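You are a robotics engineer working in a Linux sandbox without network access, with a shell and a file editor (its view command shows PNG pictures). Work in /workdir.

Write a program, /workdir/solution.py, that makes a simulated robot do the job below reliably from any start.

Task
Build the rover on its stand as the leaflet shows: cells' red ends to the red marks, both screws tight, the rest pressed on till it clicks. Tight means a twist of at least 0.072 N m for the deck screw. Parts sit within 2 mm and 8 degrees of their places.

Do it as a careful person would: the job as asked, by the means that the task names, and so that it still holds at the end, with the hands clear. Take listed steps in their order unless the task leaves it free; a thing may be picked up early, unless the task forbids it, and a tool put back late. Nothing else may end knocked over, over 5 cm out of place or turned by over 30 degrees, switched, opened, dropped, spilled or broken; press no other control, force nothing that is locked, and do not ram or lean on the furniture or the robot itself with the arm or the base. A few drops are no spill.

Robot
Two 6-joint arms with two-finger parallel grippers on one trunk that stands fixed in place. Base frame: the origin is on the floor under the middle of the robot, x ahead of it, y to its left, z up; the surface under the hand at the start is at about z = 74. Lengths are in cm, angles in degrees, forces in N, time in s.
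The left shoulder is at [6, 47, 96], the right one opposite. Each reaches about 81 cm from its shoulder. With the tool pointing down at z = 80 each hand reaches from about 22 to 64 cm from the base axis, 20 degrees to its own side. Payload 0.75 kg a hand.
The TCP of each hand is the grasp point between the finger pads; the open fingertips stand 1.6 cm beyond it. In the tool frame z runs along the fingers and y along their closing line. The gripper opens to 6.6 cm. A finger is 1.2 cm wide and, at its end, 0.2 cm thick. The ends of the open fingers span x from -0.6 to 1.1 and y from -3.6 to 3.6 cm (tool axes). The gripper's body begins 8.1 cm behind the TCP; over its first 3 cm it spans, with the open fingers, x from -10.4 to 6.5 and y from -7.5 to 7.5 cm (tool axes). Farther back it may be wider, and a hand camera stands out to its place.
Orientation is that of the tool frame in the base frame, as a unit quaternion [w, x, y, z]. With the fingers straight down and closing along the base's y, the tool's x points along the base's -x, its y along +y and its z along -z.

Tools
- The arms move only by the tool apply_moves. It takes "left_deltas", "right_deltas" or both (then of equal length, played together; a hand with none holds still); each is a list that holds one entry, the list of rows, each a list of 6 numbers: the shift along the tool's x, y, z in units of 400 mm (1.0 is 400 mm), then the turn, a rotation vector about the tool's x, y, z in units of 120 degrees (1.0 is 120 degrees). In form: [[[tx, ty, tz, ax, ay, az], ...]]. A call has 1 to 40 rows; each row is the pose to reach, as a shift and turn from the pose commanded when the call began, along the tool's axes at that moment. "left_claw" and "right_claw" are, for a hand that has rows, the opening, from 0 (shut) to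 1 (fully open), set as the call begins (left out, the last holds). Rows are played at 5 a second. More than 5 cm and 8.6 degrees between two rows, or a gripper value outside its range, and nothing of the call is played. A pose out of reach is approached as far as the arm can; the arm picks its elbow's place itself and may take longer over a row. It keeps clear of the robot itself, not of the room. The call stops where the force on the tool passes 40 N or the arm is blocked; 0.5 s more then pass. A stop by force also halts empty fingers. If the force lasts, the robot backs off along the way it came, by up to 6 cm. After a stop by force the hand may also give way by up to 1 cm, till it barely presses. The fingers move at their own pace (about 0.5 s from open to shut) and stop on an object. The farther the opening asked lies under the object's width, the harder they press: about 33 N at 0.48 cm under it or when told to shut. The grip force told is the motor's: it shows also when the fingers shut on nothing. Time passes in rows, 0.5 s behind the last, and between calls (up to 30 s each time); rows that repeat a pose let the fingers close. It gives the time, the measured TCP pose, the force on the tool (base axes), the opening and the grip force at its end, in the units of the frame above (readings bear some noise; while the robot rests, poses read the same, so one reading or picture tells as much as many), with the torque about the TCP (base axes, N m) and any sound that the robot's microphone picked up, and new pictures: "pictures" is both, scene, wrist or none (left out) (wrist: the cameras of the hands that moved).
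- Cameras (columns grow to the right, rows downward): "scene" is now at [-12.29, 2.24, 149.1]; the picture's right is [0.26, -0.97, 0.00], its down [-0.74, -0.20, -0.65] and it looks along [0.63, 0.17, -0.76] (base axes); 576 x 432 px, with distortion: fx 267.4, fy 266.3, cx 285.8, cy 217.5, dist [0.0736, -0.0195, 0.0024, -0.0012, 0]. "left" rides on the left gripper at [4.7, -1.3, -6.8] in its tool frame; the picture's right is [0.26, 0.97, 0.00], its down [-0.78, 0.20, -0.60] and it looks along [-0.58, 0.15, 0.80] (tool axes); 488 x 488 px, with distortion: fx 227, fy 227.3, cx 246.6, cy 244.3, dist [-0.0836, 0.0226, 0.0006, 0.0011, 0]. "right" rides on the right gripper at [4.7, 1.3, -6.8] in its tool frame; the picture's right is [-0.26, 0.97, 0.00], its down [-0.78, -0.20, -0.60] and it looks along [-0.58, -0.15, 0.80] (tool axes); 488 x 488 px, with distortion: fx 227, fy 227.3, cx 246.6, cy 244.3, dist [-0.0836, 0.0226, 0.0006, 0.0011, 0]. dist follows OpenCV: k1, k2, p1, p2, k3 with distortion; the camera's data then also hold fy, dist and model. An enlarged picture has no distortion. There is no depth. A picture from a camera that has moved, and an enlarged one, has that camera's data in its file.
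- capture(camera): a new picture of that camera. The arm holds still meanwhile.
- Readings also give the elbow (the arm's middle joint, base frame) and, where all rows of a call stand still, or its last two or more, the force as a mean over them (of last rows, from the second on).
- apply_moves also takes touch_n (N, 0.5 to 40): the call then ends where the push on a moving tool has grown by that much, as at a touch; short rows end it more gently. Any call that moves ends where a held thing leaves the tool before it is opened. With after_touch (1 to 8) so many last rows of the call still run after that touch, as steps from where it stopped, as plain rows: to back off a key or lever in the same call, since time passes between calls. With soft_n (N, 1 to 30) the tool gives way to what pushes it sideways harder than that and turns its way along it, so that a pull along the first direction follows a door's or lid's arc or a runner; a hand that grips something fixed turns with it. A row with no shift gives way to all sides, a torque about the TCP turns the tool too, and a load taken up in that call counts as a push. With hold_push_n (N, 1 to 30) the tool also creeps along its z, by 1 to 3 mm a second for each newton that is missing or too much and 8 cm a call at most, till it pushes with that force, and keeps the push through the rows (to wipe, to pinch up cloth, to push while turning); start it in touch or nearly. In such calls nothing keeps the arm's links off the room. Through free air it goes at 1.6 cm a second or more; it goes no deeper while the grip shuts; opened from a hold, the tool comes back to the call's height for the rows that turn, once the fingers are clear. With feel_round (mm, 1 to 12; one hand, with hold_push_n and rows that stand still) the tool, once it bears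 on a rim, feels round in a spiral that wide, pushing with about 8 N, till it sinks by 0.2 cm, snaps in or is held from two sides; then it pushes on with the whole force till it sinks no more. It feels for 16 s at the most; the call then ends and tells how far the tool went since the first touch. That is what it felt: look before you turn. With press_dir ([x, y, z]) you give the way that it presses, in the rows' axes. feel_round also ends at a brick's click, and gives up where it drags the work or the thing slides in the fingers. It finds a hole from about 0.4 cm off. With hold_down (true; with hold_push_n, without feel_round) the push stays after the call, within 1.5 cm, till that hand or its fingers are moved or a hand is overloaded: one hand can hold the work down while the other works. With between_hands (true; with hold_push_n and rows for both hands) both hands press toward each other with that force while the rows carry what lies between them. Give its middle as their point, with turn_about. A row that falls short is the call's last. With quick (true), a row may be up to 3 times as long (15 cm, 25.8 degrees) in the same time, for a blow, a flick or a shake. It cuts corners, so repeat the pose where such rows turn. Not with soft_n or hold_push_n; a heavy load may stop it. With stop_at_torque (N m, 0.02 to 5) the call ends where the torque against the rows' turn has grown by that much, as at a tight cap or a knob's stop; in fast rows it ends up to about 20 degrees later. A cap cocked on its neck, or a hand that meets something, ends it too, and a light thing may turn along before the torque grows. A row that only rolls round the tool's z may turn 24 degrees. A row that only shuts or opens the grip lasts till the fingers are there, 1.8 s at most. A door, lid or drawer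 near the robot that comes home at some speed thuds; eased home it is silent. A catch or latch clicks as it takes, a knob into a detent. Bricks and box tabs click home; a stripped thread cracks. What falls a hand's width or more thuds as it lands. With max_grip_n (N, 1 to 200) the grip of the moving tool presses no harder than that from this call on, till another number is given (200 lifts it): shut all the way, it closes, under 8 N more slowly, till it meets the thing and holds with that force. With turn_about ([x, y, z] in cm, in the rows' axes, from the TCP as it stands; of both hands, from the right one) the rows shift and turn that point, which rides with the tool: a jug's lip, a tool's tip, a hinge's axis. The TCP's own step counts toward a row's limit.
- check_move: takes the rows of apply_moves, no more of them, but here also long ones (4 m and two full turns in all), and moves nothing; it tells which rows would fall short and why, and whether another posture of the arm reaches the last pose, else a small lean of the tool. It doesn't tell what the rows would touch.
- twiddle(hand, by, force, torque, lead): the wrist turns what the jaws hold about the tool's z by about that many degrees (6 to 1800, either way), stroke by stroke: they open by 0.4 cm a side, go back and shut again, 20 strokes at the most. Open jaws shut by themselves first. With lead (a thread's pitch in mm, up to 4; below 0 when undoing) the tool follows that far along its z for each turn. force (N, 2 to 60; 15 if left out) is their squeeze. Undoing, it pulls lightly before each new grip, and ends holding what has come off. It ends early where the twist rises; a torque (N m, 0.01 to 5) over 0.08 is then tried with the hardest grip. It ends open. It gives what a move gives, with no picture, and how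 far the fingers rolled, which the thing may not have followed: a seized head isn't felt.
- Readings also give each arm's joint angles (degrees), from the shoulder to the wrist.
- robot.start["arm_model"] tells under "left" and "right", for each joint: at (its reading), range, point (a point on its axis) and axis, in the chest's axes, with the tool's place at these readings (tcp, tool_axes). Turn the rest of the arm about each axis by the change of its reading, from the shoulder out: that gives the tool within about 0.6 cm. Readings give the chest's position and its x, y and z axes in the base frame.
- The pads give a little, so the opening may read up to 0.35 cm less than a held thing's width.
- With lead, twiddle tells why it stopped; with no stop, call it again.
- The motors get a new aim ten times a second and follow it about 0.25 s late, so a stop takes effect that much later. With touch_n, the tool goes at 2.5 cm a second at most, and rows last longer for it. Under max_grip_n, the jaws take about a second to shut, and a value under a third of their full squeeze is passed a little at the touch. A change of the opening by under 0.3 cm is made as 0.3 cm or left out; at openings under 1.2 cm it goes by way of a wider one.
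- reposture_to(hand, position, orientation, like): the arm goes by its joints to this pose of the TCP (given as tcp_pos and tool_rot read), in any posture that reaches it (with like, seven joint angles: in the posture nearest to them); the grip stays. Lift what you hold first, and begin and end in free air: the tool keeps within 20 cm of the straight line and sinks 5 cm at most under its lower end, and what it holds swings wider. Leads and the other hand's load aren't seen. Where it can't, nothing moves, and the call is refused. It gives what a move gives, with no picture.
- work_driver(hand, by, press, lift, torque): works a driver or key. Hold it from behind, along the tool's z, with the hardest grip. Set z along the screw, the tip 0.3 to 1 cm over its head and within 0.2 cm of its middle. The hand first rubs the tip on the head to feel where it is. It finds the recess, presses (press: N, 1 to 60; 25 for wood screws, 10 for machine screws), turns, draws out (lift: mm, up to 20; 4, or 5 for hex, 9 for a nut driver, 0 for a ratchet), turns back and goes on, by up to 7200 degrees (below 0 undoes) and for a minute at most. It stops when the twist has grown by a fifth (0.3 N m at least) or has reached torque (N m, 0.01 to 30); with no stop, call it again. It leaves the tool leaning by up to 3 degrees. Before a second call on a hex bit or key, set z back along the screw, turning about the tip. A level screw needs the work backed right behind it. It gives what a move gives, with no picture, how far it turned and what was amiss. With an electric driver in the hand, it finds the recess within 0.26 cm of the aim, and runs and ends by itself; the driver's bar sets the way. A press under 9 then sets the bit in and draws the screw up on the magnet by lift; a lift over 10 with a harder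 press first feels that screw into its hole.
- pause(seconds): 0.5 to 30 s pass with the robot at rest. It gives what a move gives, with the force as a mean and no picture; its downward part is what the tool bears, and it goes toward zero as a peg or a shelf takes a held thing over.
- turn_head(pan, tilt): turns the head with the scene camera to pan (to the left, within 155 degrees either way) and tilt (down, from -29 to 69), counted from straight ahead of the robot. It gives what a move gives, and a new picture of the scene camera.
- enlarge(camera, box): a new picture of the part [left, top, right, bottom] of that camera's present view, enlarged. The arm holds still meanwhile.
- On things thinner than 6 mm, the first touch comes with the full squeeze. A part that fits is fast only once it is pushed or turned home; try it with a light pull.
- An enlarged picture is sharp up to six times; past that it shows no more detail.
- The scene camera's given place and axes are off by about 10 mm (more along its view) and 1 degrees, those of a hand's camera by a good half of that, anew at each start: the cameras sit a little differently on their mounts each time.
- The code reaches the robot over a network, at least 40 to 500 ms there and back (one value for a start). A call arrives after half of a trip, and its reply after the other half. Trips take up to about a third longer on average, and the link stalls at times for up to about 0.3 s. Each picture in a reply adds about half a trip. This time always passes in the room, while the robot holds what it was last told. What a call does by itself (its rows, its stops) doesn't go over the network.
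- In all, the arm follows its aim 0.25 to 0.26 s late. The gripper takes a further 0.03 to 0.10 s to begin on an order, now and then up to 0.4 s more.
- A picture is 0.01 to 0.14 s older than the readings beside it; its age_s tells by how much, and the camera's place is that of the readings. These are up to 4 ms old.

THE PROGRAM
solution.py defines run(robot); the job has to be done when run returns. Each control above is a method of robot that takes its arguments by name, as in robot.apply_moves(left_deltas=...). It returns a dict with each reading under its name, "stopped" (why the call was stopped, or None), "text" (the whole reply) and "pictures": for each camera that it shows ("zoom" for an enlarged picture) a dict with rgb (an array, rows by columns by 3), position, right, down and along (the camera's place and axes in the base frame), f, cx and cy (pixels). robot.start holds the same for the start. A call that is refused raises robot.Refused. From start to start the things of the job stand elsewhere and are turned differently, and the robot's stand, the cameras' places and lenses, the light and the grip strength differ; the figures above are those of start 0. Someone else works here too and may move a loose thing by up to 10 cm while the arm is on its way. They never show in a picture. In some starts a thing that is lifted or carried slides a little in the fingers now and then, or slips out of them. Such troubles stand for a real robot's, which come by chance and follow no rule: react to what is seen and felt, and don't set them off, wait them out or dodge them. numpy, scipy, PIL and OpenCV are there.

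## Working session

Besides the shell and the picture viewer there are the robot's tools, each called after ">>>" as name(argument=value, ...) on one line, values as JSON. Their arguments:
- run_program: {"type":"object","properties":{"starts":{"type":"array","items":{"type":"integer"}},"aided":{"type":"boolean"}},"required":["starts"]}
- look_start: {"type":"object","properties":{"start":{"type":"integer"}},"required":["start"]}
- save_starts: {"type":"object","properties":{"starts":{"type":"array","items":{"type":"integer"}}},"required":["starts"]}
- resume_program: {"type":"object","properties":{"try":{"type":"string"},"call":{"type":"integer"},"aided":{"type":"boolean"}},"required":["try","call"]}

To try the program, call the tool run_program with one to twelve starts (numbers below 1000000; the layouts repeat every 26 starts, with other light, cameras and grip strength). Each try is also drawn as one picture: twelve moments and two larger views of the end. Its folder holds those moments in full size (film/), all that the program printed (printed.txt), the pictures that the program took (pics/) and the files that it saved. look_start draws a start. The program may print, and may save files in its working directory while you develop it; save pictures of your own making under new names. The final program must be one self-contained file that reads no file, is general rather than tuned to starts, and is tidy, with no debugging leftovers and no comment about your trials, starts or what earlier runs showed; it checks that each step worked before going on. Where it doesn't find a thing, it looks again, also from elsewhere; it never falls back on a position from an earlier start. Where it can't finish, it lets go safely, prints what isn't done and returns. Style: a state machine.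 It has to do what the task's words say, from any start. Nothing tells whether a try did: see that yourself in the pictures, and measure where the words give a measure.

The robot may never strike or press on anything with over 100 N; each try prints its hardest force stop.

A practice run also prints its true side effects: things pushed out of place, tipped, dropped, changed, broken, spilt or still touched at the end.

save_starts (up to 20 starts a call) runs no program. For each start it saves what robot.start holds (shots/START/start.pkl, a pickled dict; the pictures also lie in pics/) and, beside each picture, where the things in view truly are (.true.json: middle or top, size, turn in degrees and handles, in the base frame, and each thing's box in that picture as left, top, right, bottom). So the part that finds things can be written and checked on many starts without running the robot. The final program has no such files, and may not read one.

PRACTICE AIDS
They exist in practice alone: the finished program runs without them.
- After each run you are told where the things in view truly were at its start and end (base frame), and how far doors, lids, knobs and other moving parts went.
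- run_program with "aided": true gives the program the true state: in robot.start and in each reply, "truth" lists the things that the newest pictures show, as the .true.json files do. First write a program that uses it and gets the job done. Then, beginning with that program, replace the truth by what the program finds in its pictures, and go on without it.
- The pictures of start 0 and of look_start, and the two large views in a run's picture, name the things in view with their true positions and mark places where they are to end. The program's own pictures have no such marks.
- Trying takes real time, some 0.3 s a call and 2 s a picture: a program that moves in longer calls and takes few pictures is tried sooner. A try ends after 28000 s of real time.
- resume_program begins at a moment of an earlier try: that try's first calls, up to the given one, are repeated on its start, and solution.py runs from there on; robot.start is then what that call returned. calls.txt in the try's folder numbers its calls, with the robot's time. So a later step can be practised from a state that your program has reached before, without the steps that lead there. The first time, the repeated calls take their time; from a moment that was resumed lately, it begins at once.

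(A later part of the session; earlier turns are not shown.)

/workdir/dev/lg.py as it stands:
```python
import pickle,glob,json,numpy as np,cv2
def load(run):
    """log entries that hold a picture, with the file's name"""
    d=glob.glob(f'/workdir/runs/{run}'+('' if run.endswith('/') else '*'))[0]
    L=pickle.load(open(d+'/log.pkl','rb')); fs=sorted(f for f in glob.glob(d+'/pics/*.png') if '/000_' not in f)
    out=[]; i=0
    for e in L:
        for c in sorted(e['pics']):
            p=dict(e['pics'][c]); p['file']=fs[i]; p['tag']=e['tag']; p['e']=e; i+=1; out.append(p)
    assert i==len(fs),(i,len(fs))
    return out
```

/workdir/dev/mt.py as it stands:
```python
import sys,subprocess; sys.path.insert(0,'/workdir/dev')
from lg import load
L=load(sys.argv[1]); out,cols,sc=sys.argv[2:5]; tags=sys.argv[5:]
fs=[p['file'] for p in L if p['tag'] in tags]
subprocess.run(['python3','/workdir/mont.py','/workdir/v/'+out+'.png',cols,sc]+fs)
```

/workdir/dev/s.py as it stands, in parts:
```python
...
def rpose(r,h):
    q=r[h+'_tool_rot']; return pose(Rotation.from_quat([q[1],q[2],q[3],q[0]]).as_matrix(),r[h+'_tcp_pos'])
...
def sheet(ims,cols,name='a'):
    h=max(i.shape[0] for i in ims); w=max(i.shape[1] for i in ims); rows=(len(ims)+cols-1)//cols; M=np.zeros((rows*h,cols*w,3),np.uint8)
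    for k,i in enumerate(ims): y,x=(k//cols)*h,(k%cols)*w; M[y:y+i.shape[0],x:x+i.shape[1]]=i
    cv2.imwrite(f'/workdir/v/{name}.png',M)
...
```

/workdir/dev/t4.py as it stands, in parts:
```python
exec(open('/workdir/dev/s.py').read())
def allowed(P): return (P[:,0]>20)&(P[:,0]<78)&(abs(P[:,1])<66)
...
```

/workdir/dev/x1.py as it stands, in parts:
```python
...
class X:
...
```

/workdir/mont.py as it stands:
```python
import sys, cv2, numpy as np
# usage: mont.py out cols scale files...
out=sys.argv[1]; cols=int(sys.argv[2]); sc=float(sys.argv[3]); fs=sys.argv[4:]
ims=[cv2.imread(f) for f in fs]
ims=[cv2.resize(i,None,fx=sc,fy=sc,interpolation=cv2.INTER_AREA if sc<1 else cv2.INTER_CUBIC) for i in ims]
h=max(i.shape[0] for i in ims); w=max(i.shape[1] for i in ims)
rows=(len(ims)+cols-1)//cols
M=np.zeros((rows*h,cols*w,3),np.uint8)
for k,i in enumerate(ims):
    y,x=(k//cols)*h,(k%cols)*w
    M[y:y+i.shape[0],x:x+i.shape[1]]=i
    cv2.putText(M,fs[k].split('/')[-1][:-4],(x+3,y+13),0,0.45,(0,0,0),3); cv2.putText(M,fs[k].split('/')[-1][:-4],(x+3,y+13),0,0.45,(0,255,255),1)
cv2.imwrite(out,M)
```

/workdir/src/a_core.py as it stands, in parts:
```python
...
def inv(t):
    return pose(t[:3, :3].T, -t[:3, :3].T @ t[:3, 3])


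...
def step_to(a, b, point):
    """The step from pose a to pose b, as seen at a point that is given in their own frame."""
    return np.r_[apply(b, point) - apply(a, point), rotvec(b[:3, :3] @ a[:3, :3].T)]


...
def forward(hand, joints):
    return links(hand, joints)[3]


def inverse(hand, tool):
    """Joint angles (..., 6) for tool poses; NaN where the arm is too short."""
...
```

View /workdir/v/a.png

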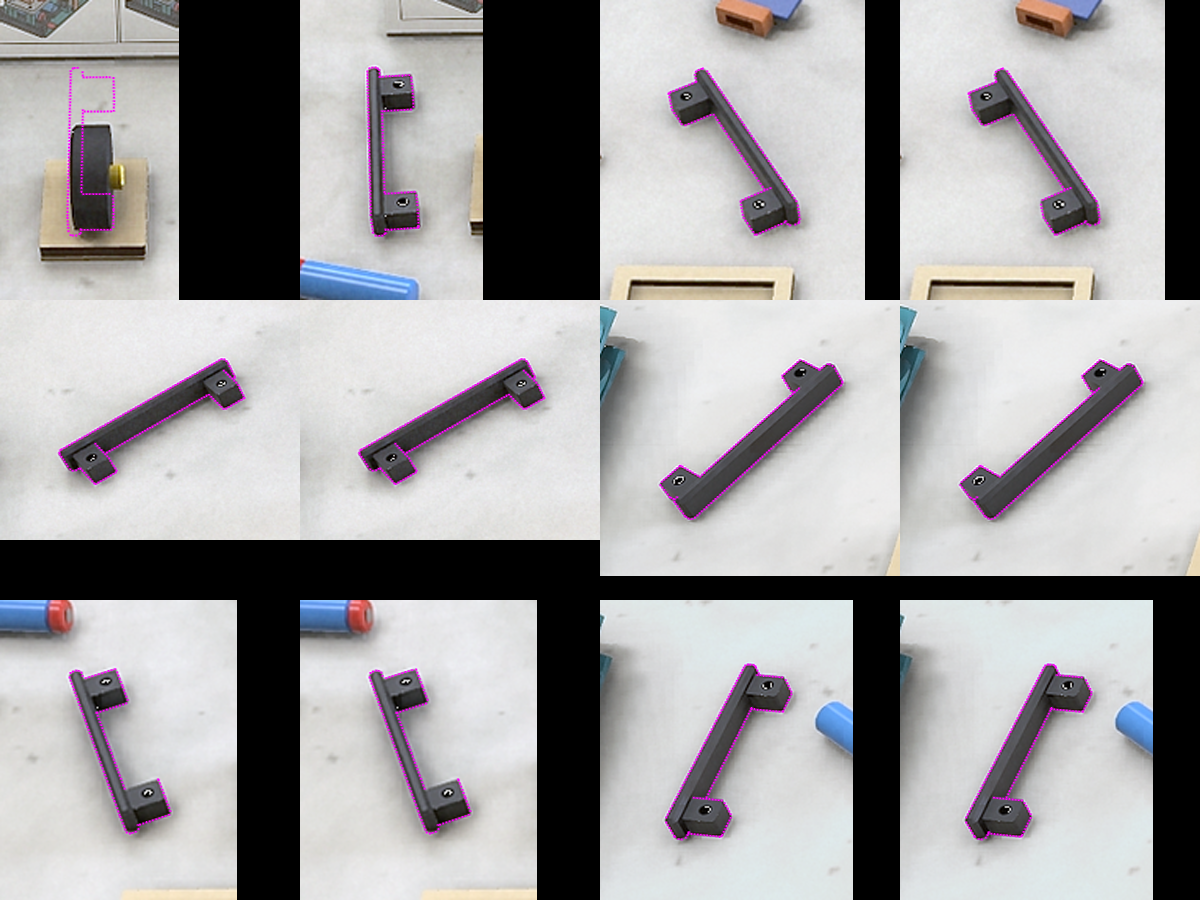

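```bash
cd /workdir; cat dev/e2.py dev/e3.py; python3 - <<'E'
import pickle,glob
for run in ('005','007'):
    L=pickle.load(open(glob.glob(f'runs/{run}*')[0]+'/log.pkl','rb'))
    print(run,len(L),[e['tag'] for e in L][:80])
    for e in L:
        if e.get('stopped'): print(e['text'][:900]); break
print(L[3]['text']); print([k for k in L[3]])
E
```

```text
def run(robot):
    x=X(robot)
    for h in HANDS: q=np.delete(x.r[h+'_joint angles'],2); print(np.round(inverse(h,x.cmd[h]),1),q,np.round(log6(inv(x.cmd[h])@forward(h,q)),2))
    x.jgo('right',pose(DOWN,[25,-45,108]))
    def lift(h,z):
        U=x.cmd[h].copy()
        if U[2,3]<z:
            U[2,3]=z
            if ok(h,U): x.go(h,U)
    def views(h,name,C,k,dist=17,V=[(0,15),(-130,-15),(-65,-25),(0,-22),(65,-25),(130,-15)]):
        az=np.degrees(np.arctan2(C[1]-(47 if h=='left' else -47),C[0]-6))
        for yaw,pitch in V:
            T=x.aim(h,C,ori(az+yaw,pitch),dist,up=14)
            if T[2,3]<83: T=x.aim(h,C,ori(az+yaw,pitch),dist+(83-T[2,3])*1.5,up=14)
            if not ok(h,T) or T[0,3]>60: print('skip',name,yaw,pitch); continue
            lift(h,88); U=T.copy(); U[2,3]=max(U[2,3],88)
            if ok(h,U): x.jgo(h,U); x.go(h,T)
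            else: x.jgo(h,T)
            x.zoom(h,C,k,name)
    for name,C,k in [('motor',[32.2,27.4,75.1],3.5),('cell',[41,26,74.9],3.5),('wheel',[50,26,76.5],3),('sonar',[51.5,15.6,74.7],4),('controller',[44,36.2,74.8],3.5),
        ('bumper',[44.9,46.8,74.8],2.5),('antenna',[36.9,51.7,74.8],3.5),('shield',[61.7,41.8,74.9],4),('clip',[28.3,.4,74.6],4),('screw',[22.5,-2.2,74.3],5)]:
        views('left',name,C,k)
    views('left','deck',[43.3,-8.3,76],2.2,24,[(0,-15),(-40,-20),(30,-25),(0,-35)])
    views('left','dome',[56,-12.6,74.6],6,24,[(0,-30),(20,-40)])
    views('left','stand',[40.5,14,76],2.5,30,[(-130,-30),(-70,-30),(0,-20),(70,-30)])
    lift('left',95)
    x.jgo('left',pose(DOWN,[25,45,108]))
    x.rec(robot.turn_head(pan=10,tilt=40))
    for i in range(5):
        for j in range(3):
            x.zoom('scene',[63.5+2*j,27-7.3*i,80+7*j],9,'leafz')
    x.save()
def run(robot):
    x=X(robot)
    x.jgo('left',pose(DOWN,[30,35,112]))
    P=np.array([30,0,88.]); az=62
    def R(roll): return turn(0,0,az)@turn(0,110,0)@turn(0,0,roll)
    x.jgo('right',pose(R(0),P+[0,0,8])); x.go('right',pose(R(0),P))
    C=P-R(0)[:,2]*2
    x.jgo('left',x.aim('left',C,ori(-100,0),24,up=18))
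    for roll in(0,45,90,135,-45,-90,-135):
        x.jgo('right',pose(R(roll),P)); x.zoom('left',C,2.8,'finger')
    x.jgo('right',pose(R(0),P))
    x.jgo('left',pose(DOWN,[30,35,112]))
    x.jgo('right',pose(DOWN,[25,-45,108]))
    x.jgo('left',pose(ori(-40),[25,25,95]))
    for c in(1,.6,.3,0):
        x.go('left',x.cmd['left'],hold=4,claw=c); x.zoom('left',rpose(x.r,'left')[:3,3],1.6,'own'); print(c,x.r['left_gripper_width'])
    x.go('left',x.cmd['left'],hold=4,claw=1)
    T=pose(ori(-40),[38,13,86]); x.jgo('left',T); C=[38,13,77]
    x.zoom('left',C,2,'step')
    for ax in range(3):
        for sg in[1]*7+[-1]*7:
            T=shift(*(np.eye(3)[ax]*.1*sg))@T; x.go('left',T); x.zoom('left',C,2,'step')
    for k in range(3): x.rec(robot.pause(seconds=1)); x.zoom('left',C,2,'step')
    x.save()
005 149 ['', '', 'motor', '', 'motor', '', 'motor', '', 'motor', '', '', '', 'cell', '', 'cell', '', 'cell', '', 'cell', '', '', '', 'wheel', '', 'wheel', '', 'wheel', '', 'wheel', '', 'wheel', '', '', '', 'sonar', '', 'sonar', '', 'sonar', '', '', '', 'controller', '', 'controller', '', 'controller', '', 'controller', '', '', '', 'bumper', '', 'bumper', '', 'bumper', '', 'bumper', '', '', '', 'antenna', '', 'antenna', '', 'antenna', '', 'antenna', '', '', '', 'shield', '', 'shield', '', 'shield', '', '', '']
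time_s: 108.6
left_tcp_pos: [49.39, 27.2, 79.74]
left_tool_rot: [-0.174, -0.567, 0.777, 0.212]
left_wrist_force: [16.4, -7.3, 1.1]
left_torque: [-0.1, -0.07, -0.07]
left_gripper_width: 6.57
left_gripper_force: 0.1
left_joint angles: [22.7, 61.8, 0.0, 44.2, 4.5, 105.6, 95.0]
left_elbow: [33.0, 35.71, 104.9]
left hand out of reach, approached as far as the arm can: row 14 (row 14: joint 2 at its end (1 is at the shoulder); short by 0.7 cm and 1.0 degrees)
right_tcp_pos: [24.95, -45.08, 107.8]
right_tool_rot: [-0.001, 0.001, 1.0, 0.009]
right_wrist_force: [-0.2, 0.9, 0.4]
right_torque: [0.0, 0.02, -0.02]
right_gripper_width: 6.6
right_gripper_force: 0.0
right_joint angles: [4.7, -31.8, 0.0, 115.8, 1.0, 96.1, 4.8]
right_elbow: [-4.7, -47.9, 124.62]
left joints allow a turn about the tool's z of: [270.0, -80.0]
chest position: [-0.0, 0.01, 95.99]
chest axes: [[1.0, 0.0, 0.0001], [0.0, 1.0, 0.
007 124 ['', '', '', '', '', 'finger', '', '', 'finger', '', 'finger', '', 'finger', '', 'finger', '', 'finger', '', 'finger', '', '', '', '', '', 'own', '', 'own', '', 'own', '', 'own', '', '', 'step', '', 'step', '', 'step', '', 'step', '', 'step', '', 'step', '', 'step', '', 'step', '', 'step', '', 'step', '', 'step', '', 'step', '', 'step', '', 'step', '', 'step', '', 'step', '', 'step', '', 'step', '', 'step', '', 'step', '', 'step', '', 'step', '', 'step', '', 'step']
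time_s: 12.9
left_tcp_pos: [28.78, 1.29, 104.61]
left_tool_rot: [-0.002, 0.763, 0.646, 0.003]
left_wrist_force: [-7.7, 16.4, -8.0]
left_torque: [-0.09, -0.09, 0.03]
left_gripper_width: 6.6
left_gripper_force: 0.1
left_joint angles: [63.6, 35.1, 0.0, 40.4, -0.3, 104.7, -36.0]
left_elbow: [15.8, 27.2, 117.1]
right_tcp_pos: [30.12, 0.3, 88.85]
right_tool_rot: [0.502, -0.425, 0.697, 0.285]
right_wrist_force: [1.0, -0.4, 2.9]
right_torque: [-0.17, 0.13, 0.05]
right_gripper_width: 6.6
right_gripper_force: 0.0
right_joint angles: [64.1, 24.9, 0.0, 122.3, -175.1, 37.9, 175.4]
right_elbow: [13.89, -30.8, 120.7]
left joints allow a turn about the tool's z of: [130.0, -210.0]
chest position: [-0.0, 0.01, 95.99]
chest axes: [[1.0, 0.0, 0.0], [0.0, 1.0, 0.0], [0.0, 0.0, 1.0]]
head pan, tilt: [14.9, 49.7]
['stopped', 'text', 'time_s', 'left_tcp_pos', 'left_tool_rot', 'left_wrist_force', 'left_torque', 'left_gripper_width', 'left_gripper_force', 'left_joint angles', 'left_elbow', 'right_tcp_pos', 'right_tool_rot', 'right_wrist_force', 'right_torque', 'right_gripper_width', 'right_gripper_force', 'right_joint angles', 'right_elbow', "left joints allow a turn about the tool's z of", 'chest position', 'chest axes', 'head pan, tilt', 'n', 'tag', 'cmd', 'wall', 'cam', 'read', 'pics']
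```

```bash
cd /workdir; cat > dev/t5.py <<'E'
exec(open('/workdir/dev/s.py').read())
def jac(h,q):
    T=forward(h,q); return np.transpose([step_to(T,forward(h,q+e*.01),np.zeros(3))/.01 for e in np.eye(6)])
def meas(r,h):
    q=np.delete(r[h+'_joint angles'],2); J=jac(h,q); W=1/np.repeat([.005,.06],3)
    res=step_to(forward(h,q),rpose(r,h),np.zeros(3))
    return q+np.linalg.lstsq(np.vstack([J*W[:,None],np.eye(6)/.04]),np.r_[res*W,np.zeros(6)],rcond=None)[0],res
import matplotlib; matplotlib.use('Agg'); import matplotlib.pyplot as plt
fig,ax=plt.subplots(3,6,figsize=(20,10))
for run in('004','006','007'):
    L=pickle.load(open(glob.glob(f'/workdir/runs/{run}*')[0]+'/log.pkl','rb')); D=[]; RES=[]
    for e in L:
        if 'left_wrist_force' not in e or e['stopped']: continue
        h='left'; q,res=meas(e,h); RES.append(res); c=inverse(h,e['cmd'][h]); J=jac(h,q)
        Jsi=J*np.r_[[.01*57.2958]*3,[1]*3][:,None]
        tau=Jsi.T@np.r_[e[h+'_wrist_force'],e[h+'_torque']]
        D.append(np.r_[c-q,tau,Jsi[2]])
    D=np.array(D); print(run,len(D),np.mean(RES,0),np.std(RES,0))
    for j in range(6):
        ax[0,j].plot(D[:,j],D[:,6+j],'.'); ax[1,j].plot(D[:,12+j],D[:,j],'.')
        A=np.c_[np.radians(D[:,j]),np.ones(len(D)),D[:,12+j]]; ok=np.isfinite(A).all(1)&(abs(D[:,:6]).max(1)<3)
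        x=np.linalg.lstsq(A[ok],D[ok,6+j],rcond=None)[0]; print(j,x,np.std(A[ok]@x-D[ok,6+j]))
        ax[2,j].plot(D[:,12+j],D[:,6+j],'.')
plt.tight_layout(); plt.savefig('/workdir/v/a.png',dpi=70)
E
python3 dev/t5.py
```

```text
Traceback (most recent call last):
  File "/workdir/dev/t5.py", line 8, in <module>
    import matplotlib; matplotlib.use('Agg'); import matplotlib.pyplot as plt
    ^^^^^^^^^^^^^^^^^
ModuleNotFoundError: No module named 'matplotlib'
```

```bash
cd /workdir; cat >> dev/s.py <<'E'
def plot(series,title='',size=(330,260)):
    "series: list of (x,y) drawn as dots"
    im=np.full((size[1],size[0],3),255,np.uint8); X=np.concatenate([np.ravel(s[0]) for s in series]); Y=np.concatenate([np.ravel(s[1]) for s in series]); ok=np.isfinite(X+Y)
    lo=np.array([X[ok].min(),Y[ok].min()]); hi=np.array([X[ok].max(),Y[ok].max()])+1e-9; f=lambda x,y:(int(10+(x-lo[0])/(hi[0]-lo[0])*(size[0]-20)),int(size[1]-20-(y-lo[1])/(hi[1]-lo[1])*(size[1]-40)))
    cv2.line(im,f(lo[0],0),f(hi[0],0),(200,200,200)); cv2.line(im,f(0,lo[1]),f(0,hi[1]),(200,200,200))
    for k,s in enumerate(series):
        for x,y in zip(np.ravel(s[0]),np.ravel(s[1])):
            if np.isfinite(x+y): cv2.circle(im,f(x,y),2,[(200,0,0),(0,0,220),(0,150,0),(0,140,200),(160,0,160),(120,120,0),(0,0,0),(120,120,120)][k%8],-1)
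    cv2.putText(im,f'{title} y {lo[1]:.2f}..{hi[1]:.2f}',(3,13),0,.45,(0,0,0)); cv2.putText(im,f'x {lo[0]:.2f}..{hi[0]:.2f}',(3,size[1]-4),0,.45,(0,0,0)); cv2.rectangle(im,(0,0),(size[0]-1,size[1]-1),(0,0,0)); return im
E
python3 - <<'E'
s=open('/workdir/dev/t5.py').read()
s=s.replace("import matplotlib; matplotlib.use('Agg'); import matplotlib.pyplot as plt\nfig,ax=plt.subplots(3,6,figsize=(20,10))","S=[[] for _ in range(12)]")
s=s.replace("ax[0,j].plot(D[:,j],D[:,6+j],'.'); ax[1,j].plot(D[:,12+j],D[:,j],'.')","D=D[abs(D[:,:6]).max(1)<2.5]; S[j].append((D[:,j],D[:,6+j])); S[6+j].append((D[:,12+j],D[:,j]))").replace("        ax[2,j].plot(D[:,12+j],D[:,6+j],'.')\n","").replace("plt.tight_layout(); plt.savefig('/workdir/v/a.png',dpi=70)","sheet([plot(s,size=(260,260)) for s in S],6)")
open('/workdir/dev/t5.py','w').write(s)
E
python3 dev/t5.py
```

```text
004 12 [ 0.01  0.   -0.01  0.   -0.02  0.06] [0.03 0.02 0.02 0.07 0.05 0.07]
0 [-34.17   0.21   0.  ] 0.6158885781359127
1 [28.37 -0.45 -2.19] 0.8680061682050639
2 [-312.52   -0.84   -6.52] 1.1805831889795388
3 [-11.85  -0.    -2.65] 0.17502671127530348
4 [261.59   1.86 -15.89] 1.3812290979214334
5 [-1.25  0.01  0.  ] 0.031839350385344835
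006 181 [ 0.   -0.   -0.   -0.01 -0.01  0.05] [0.03 0.02 0.03 0.06 0.07 0.06]
0 [-60.21  -0.08   0.  ] 0.4303168898294354
1 [-55.27   0.2    0.58] 1.247971151926203
2 [-150.71   -1.87   -8.44] 1.6732580800924077
3 [ 4.97  0.08 -1.48] 0.23334939653440168
4 [8.48 0.03 3.87] 1.1657674294098233
5 [0.01 0.   0.  ] 0.03499129224867908
007 67 [ 0.   -0.01 -0.01 -0.01 -0.02  0.06] [0.03 0.02 0.03 0.07 0.07 0.05]
0 [-43.16  -0.05   0.  ] 0.21109751595950993
1 [14.92 -1.64 -4.57] 1.007719775993607
2 [-312.64   13.74   47.93] 0.9159770785554264
3 [ 90.3   -0.01 556.15] 0.10882067552514132
4 [250.1    1.4  -11.33] 1.0863087096862831
5 [-5.25 -0.01  0.  ] 0.022043390633292876
```

View /workdir/v/a.png

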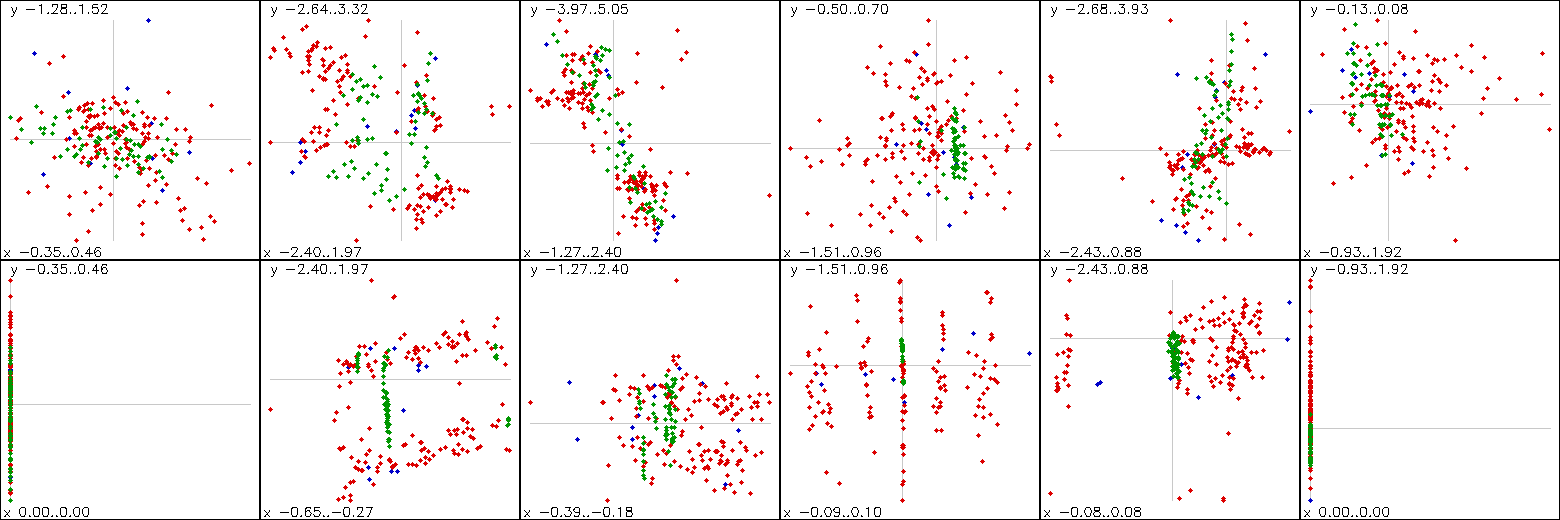

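```bash
cd /workdir; cat > dev/t5.py <<'E'
exec(open('/workdir/dev/s.py').read())
def jac(h,q):
    T=forward(h,q); return np.transpose([step_to(T,forward(h,q+e*.01),np.zeros(3))/.01 for e in np.eye(6)])
def meas(r,h):
    q=np.delete(r[h+'_joint angles'],2); J=jac(h,q); W=1/np.repeat([.025,.06],3)
    res=step_to(forward(h,q),rpose(r,h),np.zeros(3))
    return q+np.linalg.lstsq(np.vstack([J*W[:,None],np.eye(6)/.03]),np.r_[res*W,np.zeros(6)],rcond=None)[0],res
for run in('006','007'):
  L=pickle.load(open(glob.glob(f'/workdir/runs/{run}*')[0]+'/log.pkl','rb')); D=[]
  for e in L:
    if 'left_wrist_force' not in e or e['stopped']: continue
    h='left'; q,res=meas(e,h); c=inverse(h,e['cmd'][h]); J=jac(h,q)*np.r_[[.01*57.2958]*3,[1]*3][:,None]
    if abs(c-q).max()<2.5: D.append((J,np.radians(c-q),np.r_[e[h+'_wrist_force'],e[h+'_torque']]))
  for name,fn in [('full',lambda J:np.linalg.inv(J.T)[:3]),('force',lambda J:np.linalg.pinv(J[:3].T))]+[(f'damp{l}',lambda J,l=l:np.linalg.solve(J@J.T+l*np.eye(6),J)[:3]) for l in(1e-4,1e-3,1e-2)]+[('f3',lambda J:np.c_[np.linalg.inv(J[:3,:3].T),np.zeros((3,3))])]:
    A=np.vstack([np.c_[fn(J)*d,fn(J),fn(J)[:,1:5]*J[2,1:5]] for J,d,w in D]); b=np.concatenate([w[:3] for J,d,w in D])
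    x=np.linalg.lstsq(A,b,rcond=None)[0]; print(run,name,x,np.std(A@x-b),np.std(b))
E
python3 dev/t5.py
```

```text
006 full [ 15.37 -42.92 -56.05 -35.21   6.86  25.72  -2.41   2.4   -0.74   2.5   -0.48   2.32   6.65  -2.6  -21.88  -7.68] 3.276912738485462 4.535960735815003
006 force [  43.78  -76.65 -235.66   26.44  -80.59    0.     -1.7     1.85   -4.07    3.98    3.64   -0.      0.83   -6.31  -14.44   -3.44] 2.8791650960228417 4.535960735815003
006 damp0.0001 [ 14.12 -43.77 -57.57 -36.     7.6   25.95  -2.39   2.43  -0.74   2.47  -0.47   2.29   6.73  -2.59 -21.94  -7.7 ] 3.2669586992168296 4.535960735815003
006 damp0.001 [  3.82 -50.74 -70.43 -42.33  13.41  27.98  -2.21   2.62  -0.7    2.22  -0.42   2.11   7.26  -2.56 -22.05  -7.79] 3.1827510586381513 4.535960735815003
006 damp0.01 [ -27.89  -87.76 -148.33  -62.74   39.98   39.71   -2.04    3.19   -0.81    1.88   -0.08    1.89    8.79   -3.69  -15.5    -6.48] 2.8736331771876893 4.535960735815003
006 f3 [-54.36 -58.82 -81.44   0.     0.    -0.    -0.02   2.2    0.37   0.     0.     0.     5.26  -0.61   0.     0.  ] 3.47966815006078 4.535960735815003
007 full [    -35.27     -73.99    -121.05  -62580.82     -71.99     -19.41     137.42     -68.3      -54.6      -15.37     -69.36    -137.24       1.85      51.01 -312239.27     -15.25] 1.6254023979239156 4.820737691813357
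007 force [ -52.26  -21.33 -490.49  231.18 -148.82    0.     -0.08    2.03    9.72    0.05    1.31    0.      3.17   35.02 1421.19 -331.73] 1.6543152473467597 4.820737691813357
007 damp0.0001 [    -35.08     -73.77    -123.24  -62527.97     -69.97     -19.22     134.62     -65.96     -52.48     -14.1      -67.04    -134.46       1.92      50.27 -311844.64     -17.66] 1.6146742875645042 4.820737691813357
007 damp0.001 [    -33.85     -72.35    -140.3   -58875.54     -55.57     -19.64     108.86     -56.18     -44.57      -6.5      -57.43    -108.85       2.59      44.   -296574.11     -37.83] 1.5452930838669885 4.820737691813357
007 damp0.01 [   -33.71    -73.69   -232.   -19608.67    -34.17    -25.25     32.36     26.54     30.17     11.52     24.72    -32.94      5.31     19.76 -82004.54    -92.68] 1.4945087775065533 4.820737691813357
007 f3 [ -41.04  -24.96 -231.06   -0.      0.     -0.     -0.03   -0.66   11.51    0.      0.      0.     -1.78   39.93    0.      0.  ] 2.130602363907019 4.820737691813357
```

```bash
cd /workdir; python3 - <<'E'
import pickle,numpy as np
for s in range(13):
    d=pickle.load(open(f'shots/{s}/start.pkl','rb'))
    p=d['pictures']
    print(s,d['chest position'],d['left_tcp_pos'],d['right_tcp_pos'],np.round(p['scene']['position'],1),round(p['scene']['f']),round(p['left']['f']),np.round(p['left']['dist'][:2],2),np.round(p['scene']['dist'][:2],2))
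print(list(p['left']))
E
python3 dev/mt.py 007 a 4 0.7 finger
```

```text
0 [-0.0, 0.01, 95.99] [33.32, 25.27, 108.81] [28.48, -5.39, 102.36] [-12.3   2.2 149.1] 267 227 [-0.08  0.02] [ 0.07 -0.02]
1 [-0.01, 0.01, 96.01] [38.08, 17.38, 100.21] [33.06, -12.7, 100.15] [-1.320e+01 -1.000e-01  1.477e+02] 229 227 [-0.08  0.02] [ 0.07 -0.02]
2 [0.01, -0.01, 95.98] [32.26, 14.69, 102.82] [27.35, -9.73, 105.7] [-11.6   0.9 149.7] 267 227 [-0.08  0.02] [ 0.07 -0.02]
3 [0.0, -0.02, 95.99] [28.11, 7.22, 105.24] [45.48, -30.73, 101.4] [-11.8  -1.6 149.7] 261 227 [-0.08  0.02] [ 0.07 -0.02]
4 [0.01, -0.02, 96.0] [34.25, 24.08, 107.09] [34.42, -8.0, 97.37] [-11.3   1.7 150.5] 263 227 [-0.08  0.02] [ 0.07 -0.02]
5 [-0.0, 0.01, 96.0] [35.38, 0.93, 97.19] [31.31, -33.17, 99.75] [-12.1  -1.7 149.2] 288 227 [-0.08  0.02] [ 0.07 -0.02]
6 [0.01, 0.01, 96.0] [32.42, 14.3, 105.69] [33.03, -12.78, 105.14] [-13.1   0.9 147.8] 265 227 [-0.08  0.02] [ 0.07 -0.02]
7 [0.01, 0.0, 96.0] [35.23, 22.46, 99.88] [34.36, -8.46, 99.54] [-13.4   1.  147.6] 257 227 [-0.08  0.02] [ 0.07 -0.02]
8 [0.0, -0.01, 96.0] [37.27, 18.97, 101.37] [31.65, -15.84, 105.7] [-13.3  -1.  147.7] 218 227 [-0.08  0.02] [ 0.07 -0.02]
9 [0.01, -0.02, 95.98] [32.05, 15.13, 101.73] [33.59, -11.22, 100.55] [-11.9  -1.  149.3] 224 227 [-0.08  0.02] [ 0.07 -0.02]
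10 [-0.0, 0.01, 95.99] [30.56, 17.93, 107.78] [34.62, -7.53, 103.76] [-12.4  -0.2 148.6] 215 227 [-0.08  0.02] [ 0.07 -0.02]
11 [-0.0, 0.0, 96.02] [34.9, 23.0, 105.09] [33.52, -11.37, 102.27] [-12.2  -0.4 148.9] 268 227 [-0.08  0.02] [ 0.07 -0.02]
12 [0.01, -0.0, 96.0] [37.12, 25.91, 103.6] [34.35, -8.49, 97.43] [-11.7   0.2 149.5] 260 227 [-0.08  0.02] [ 0.07 -0.02]
['position', 'right', 'down', 'along', 'f', 'cx', 'cy', 'fy', 'dist', 'model', 'age_s', 'rgb']
```

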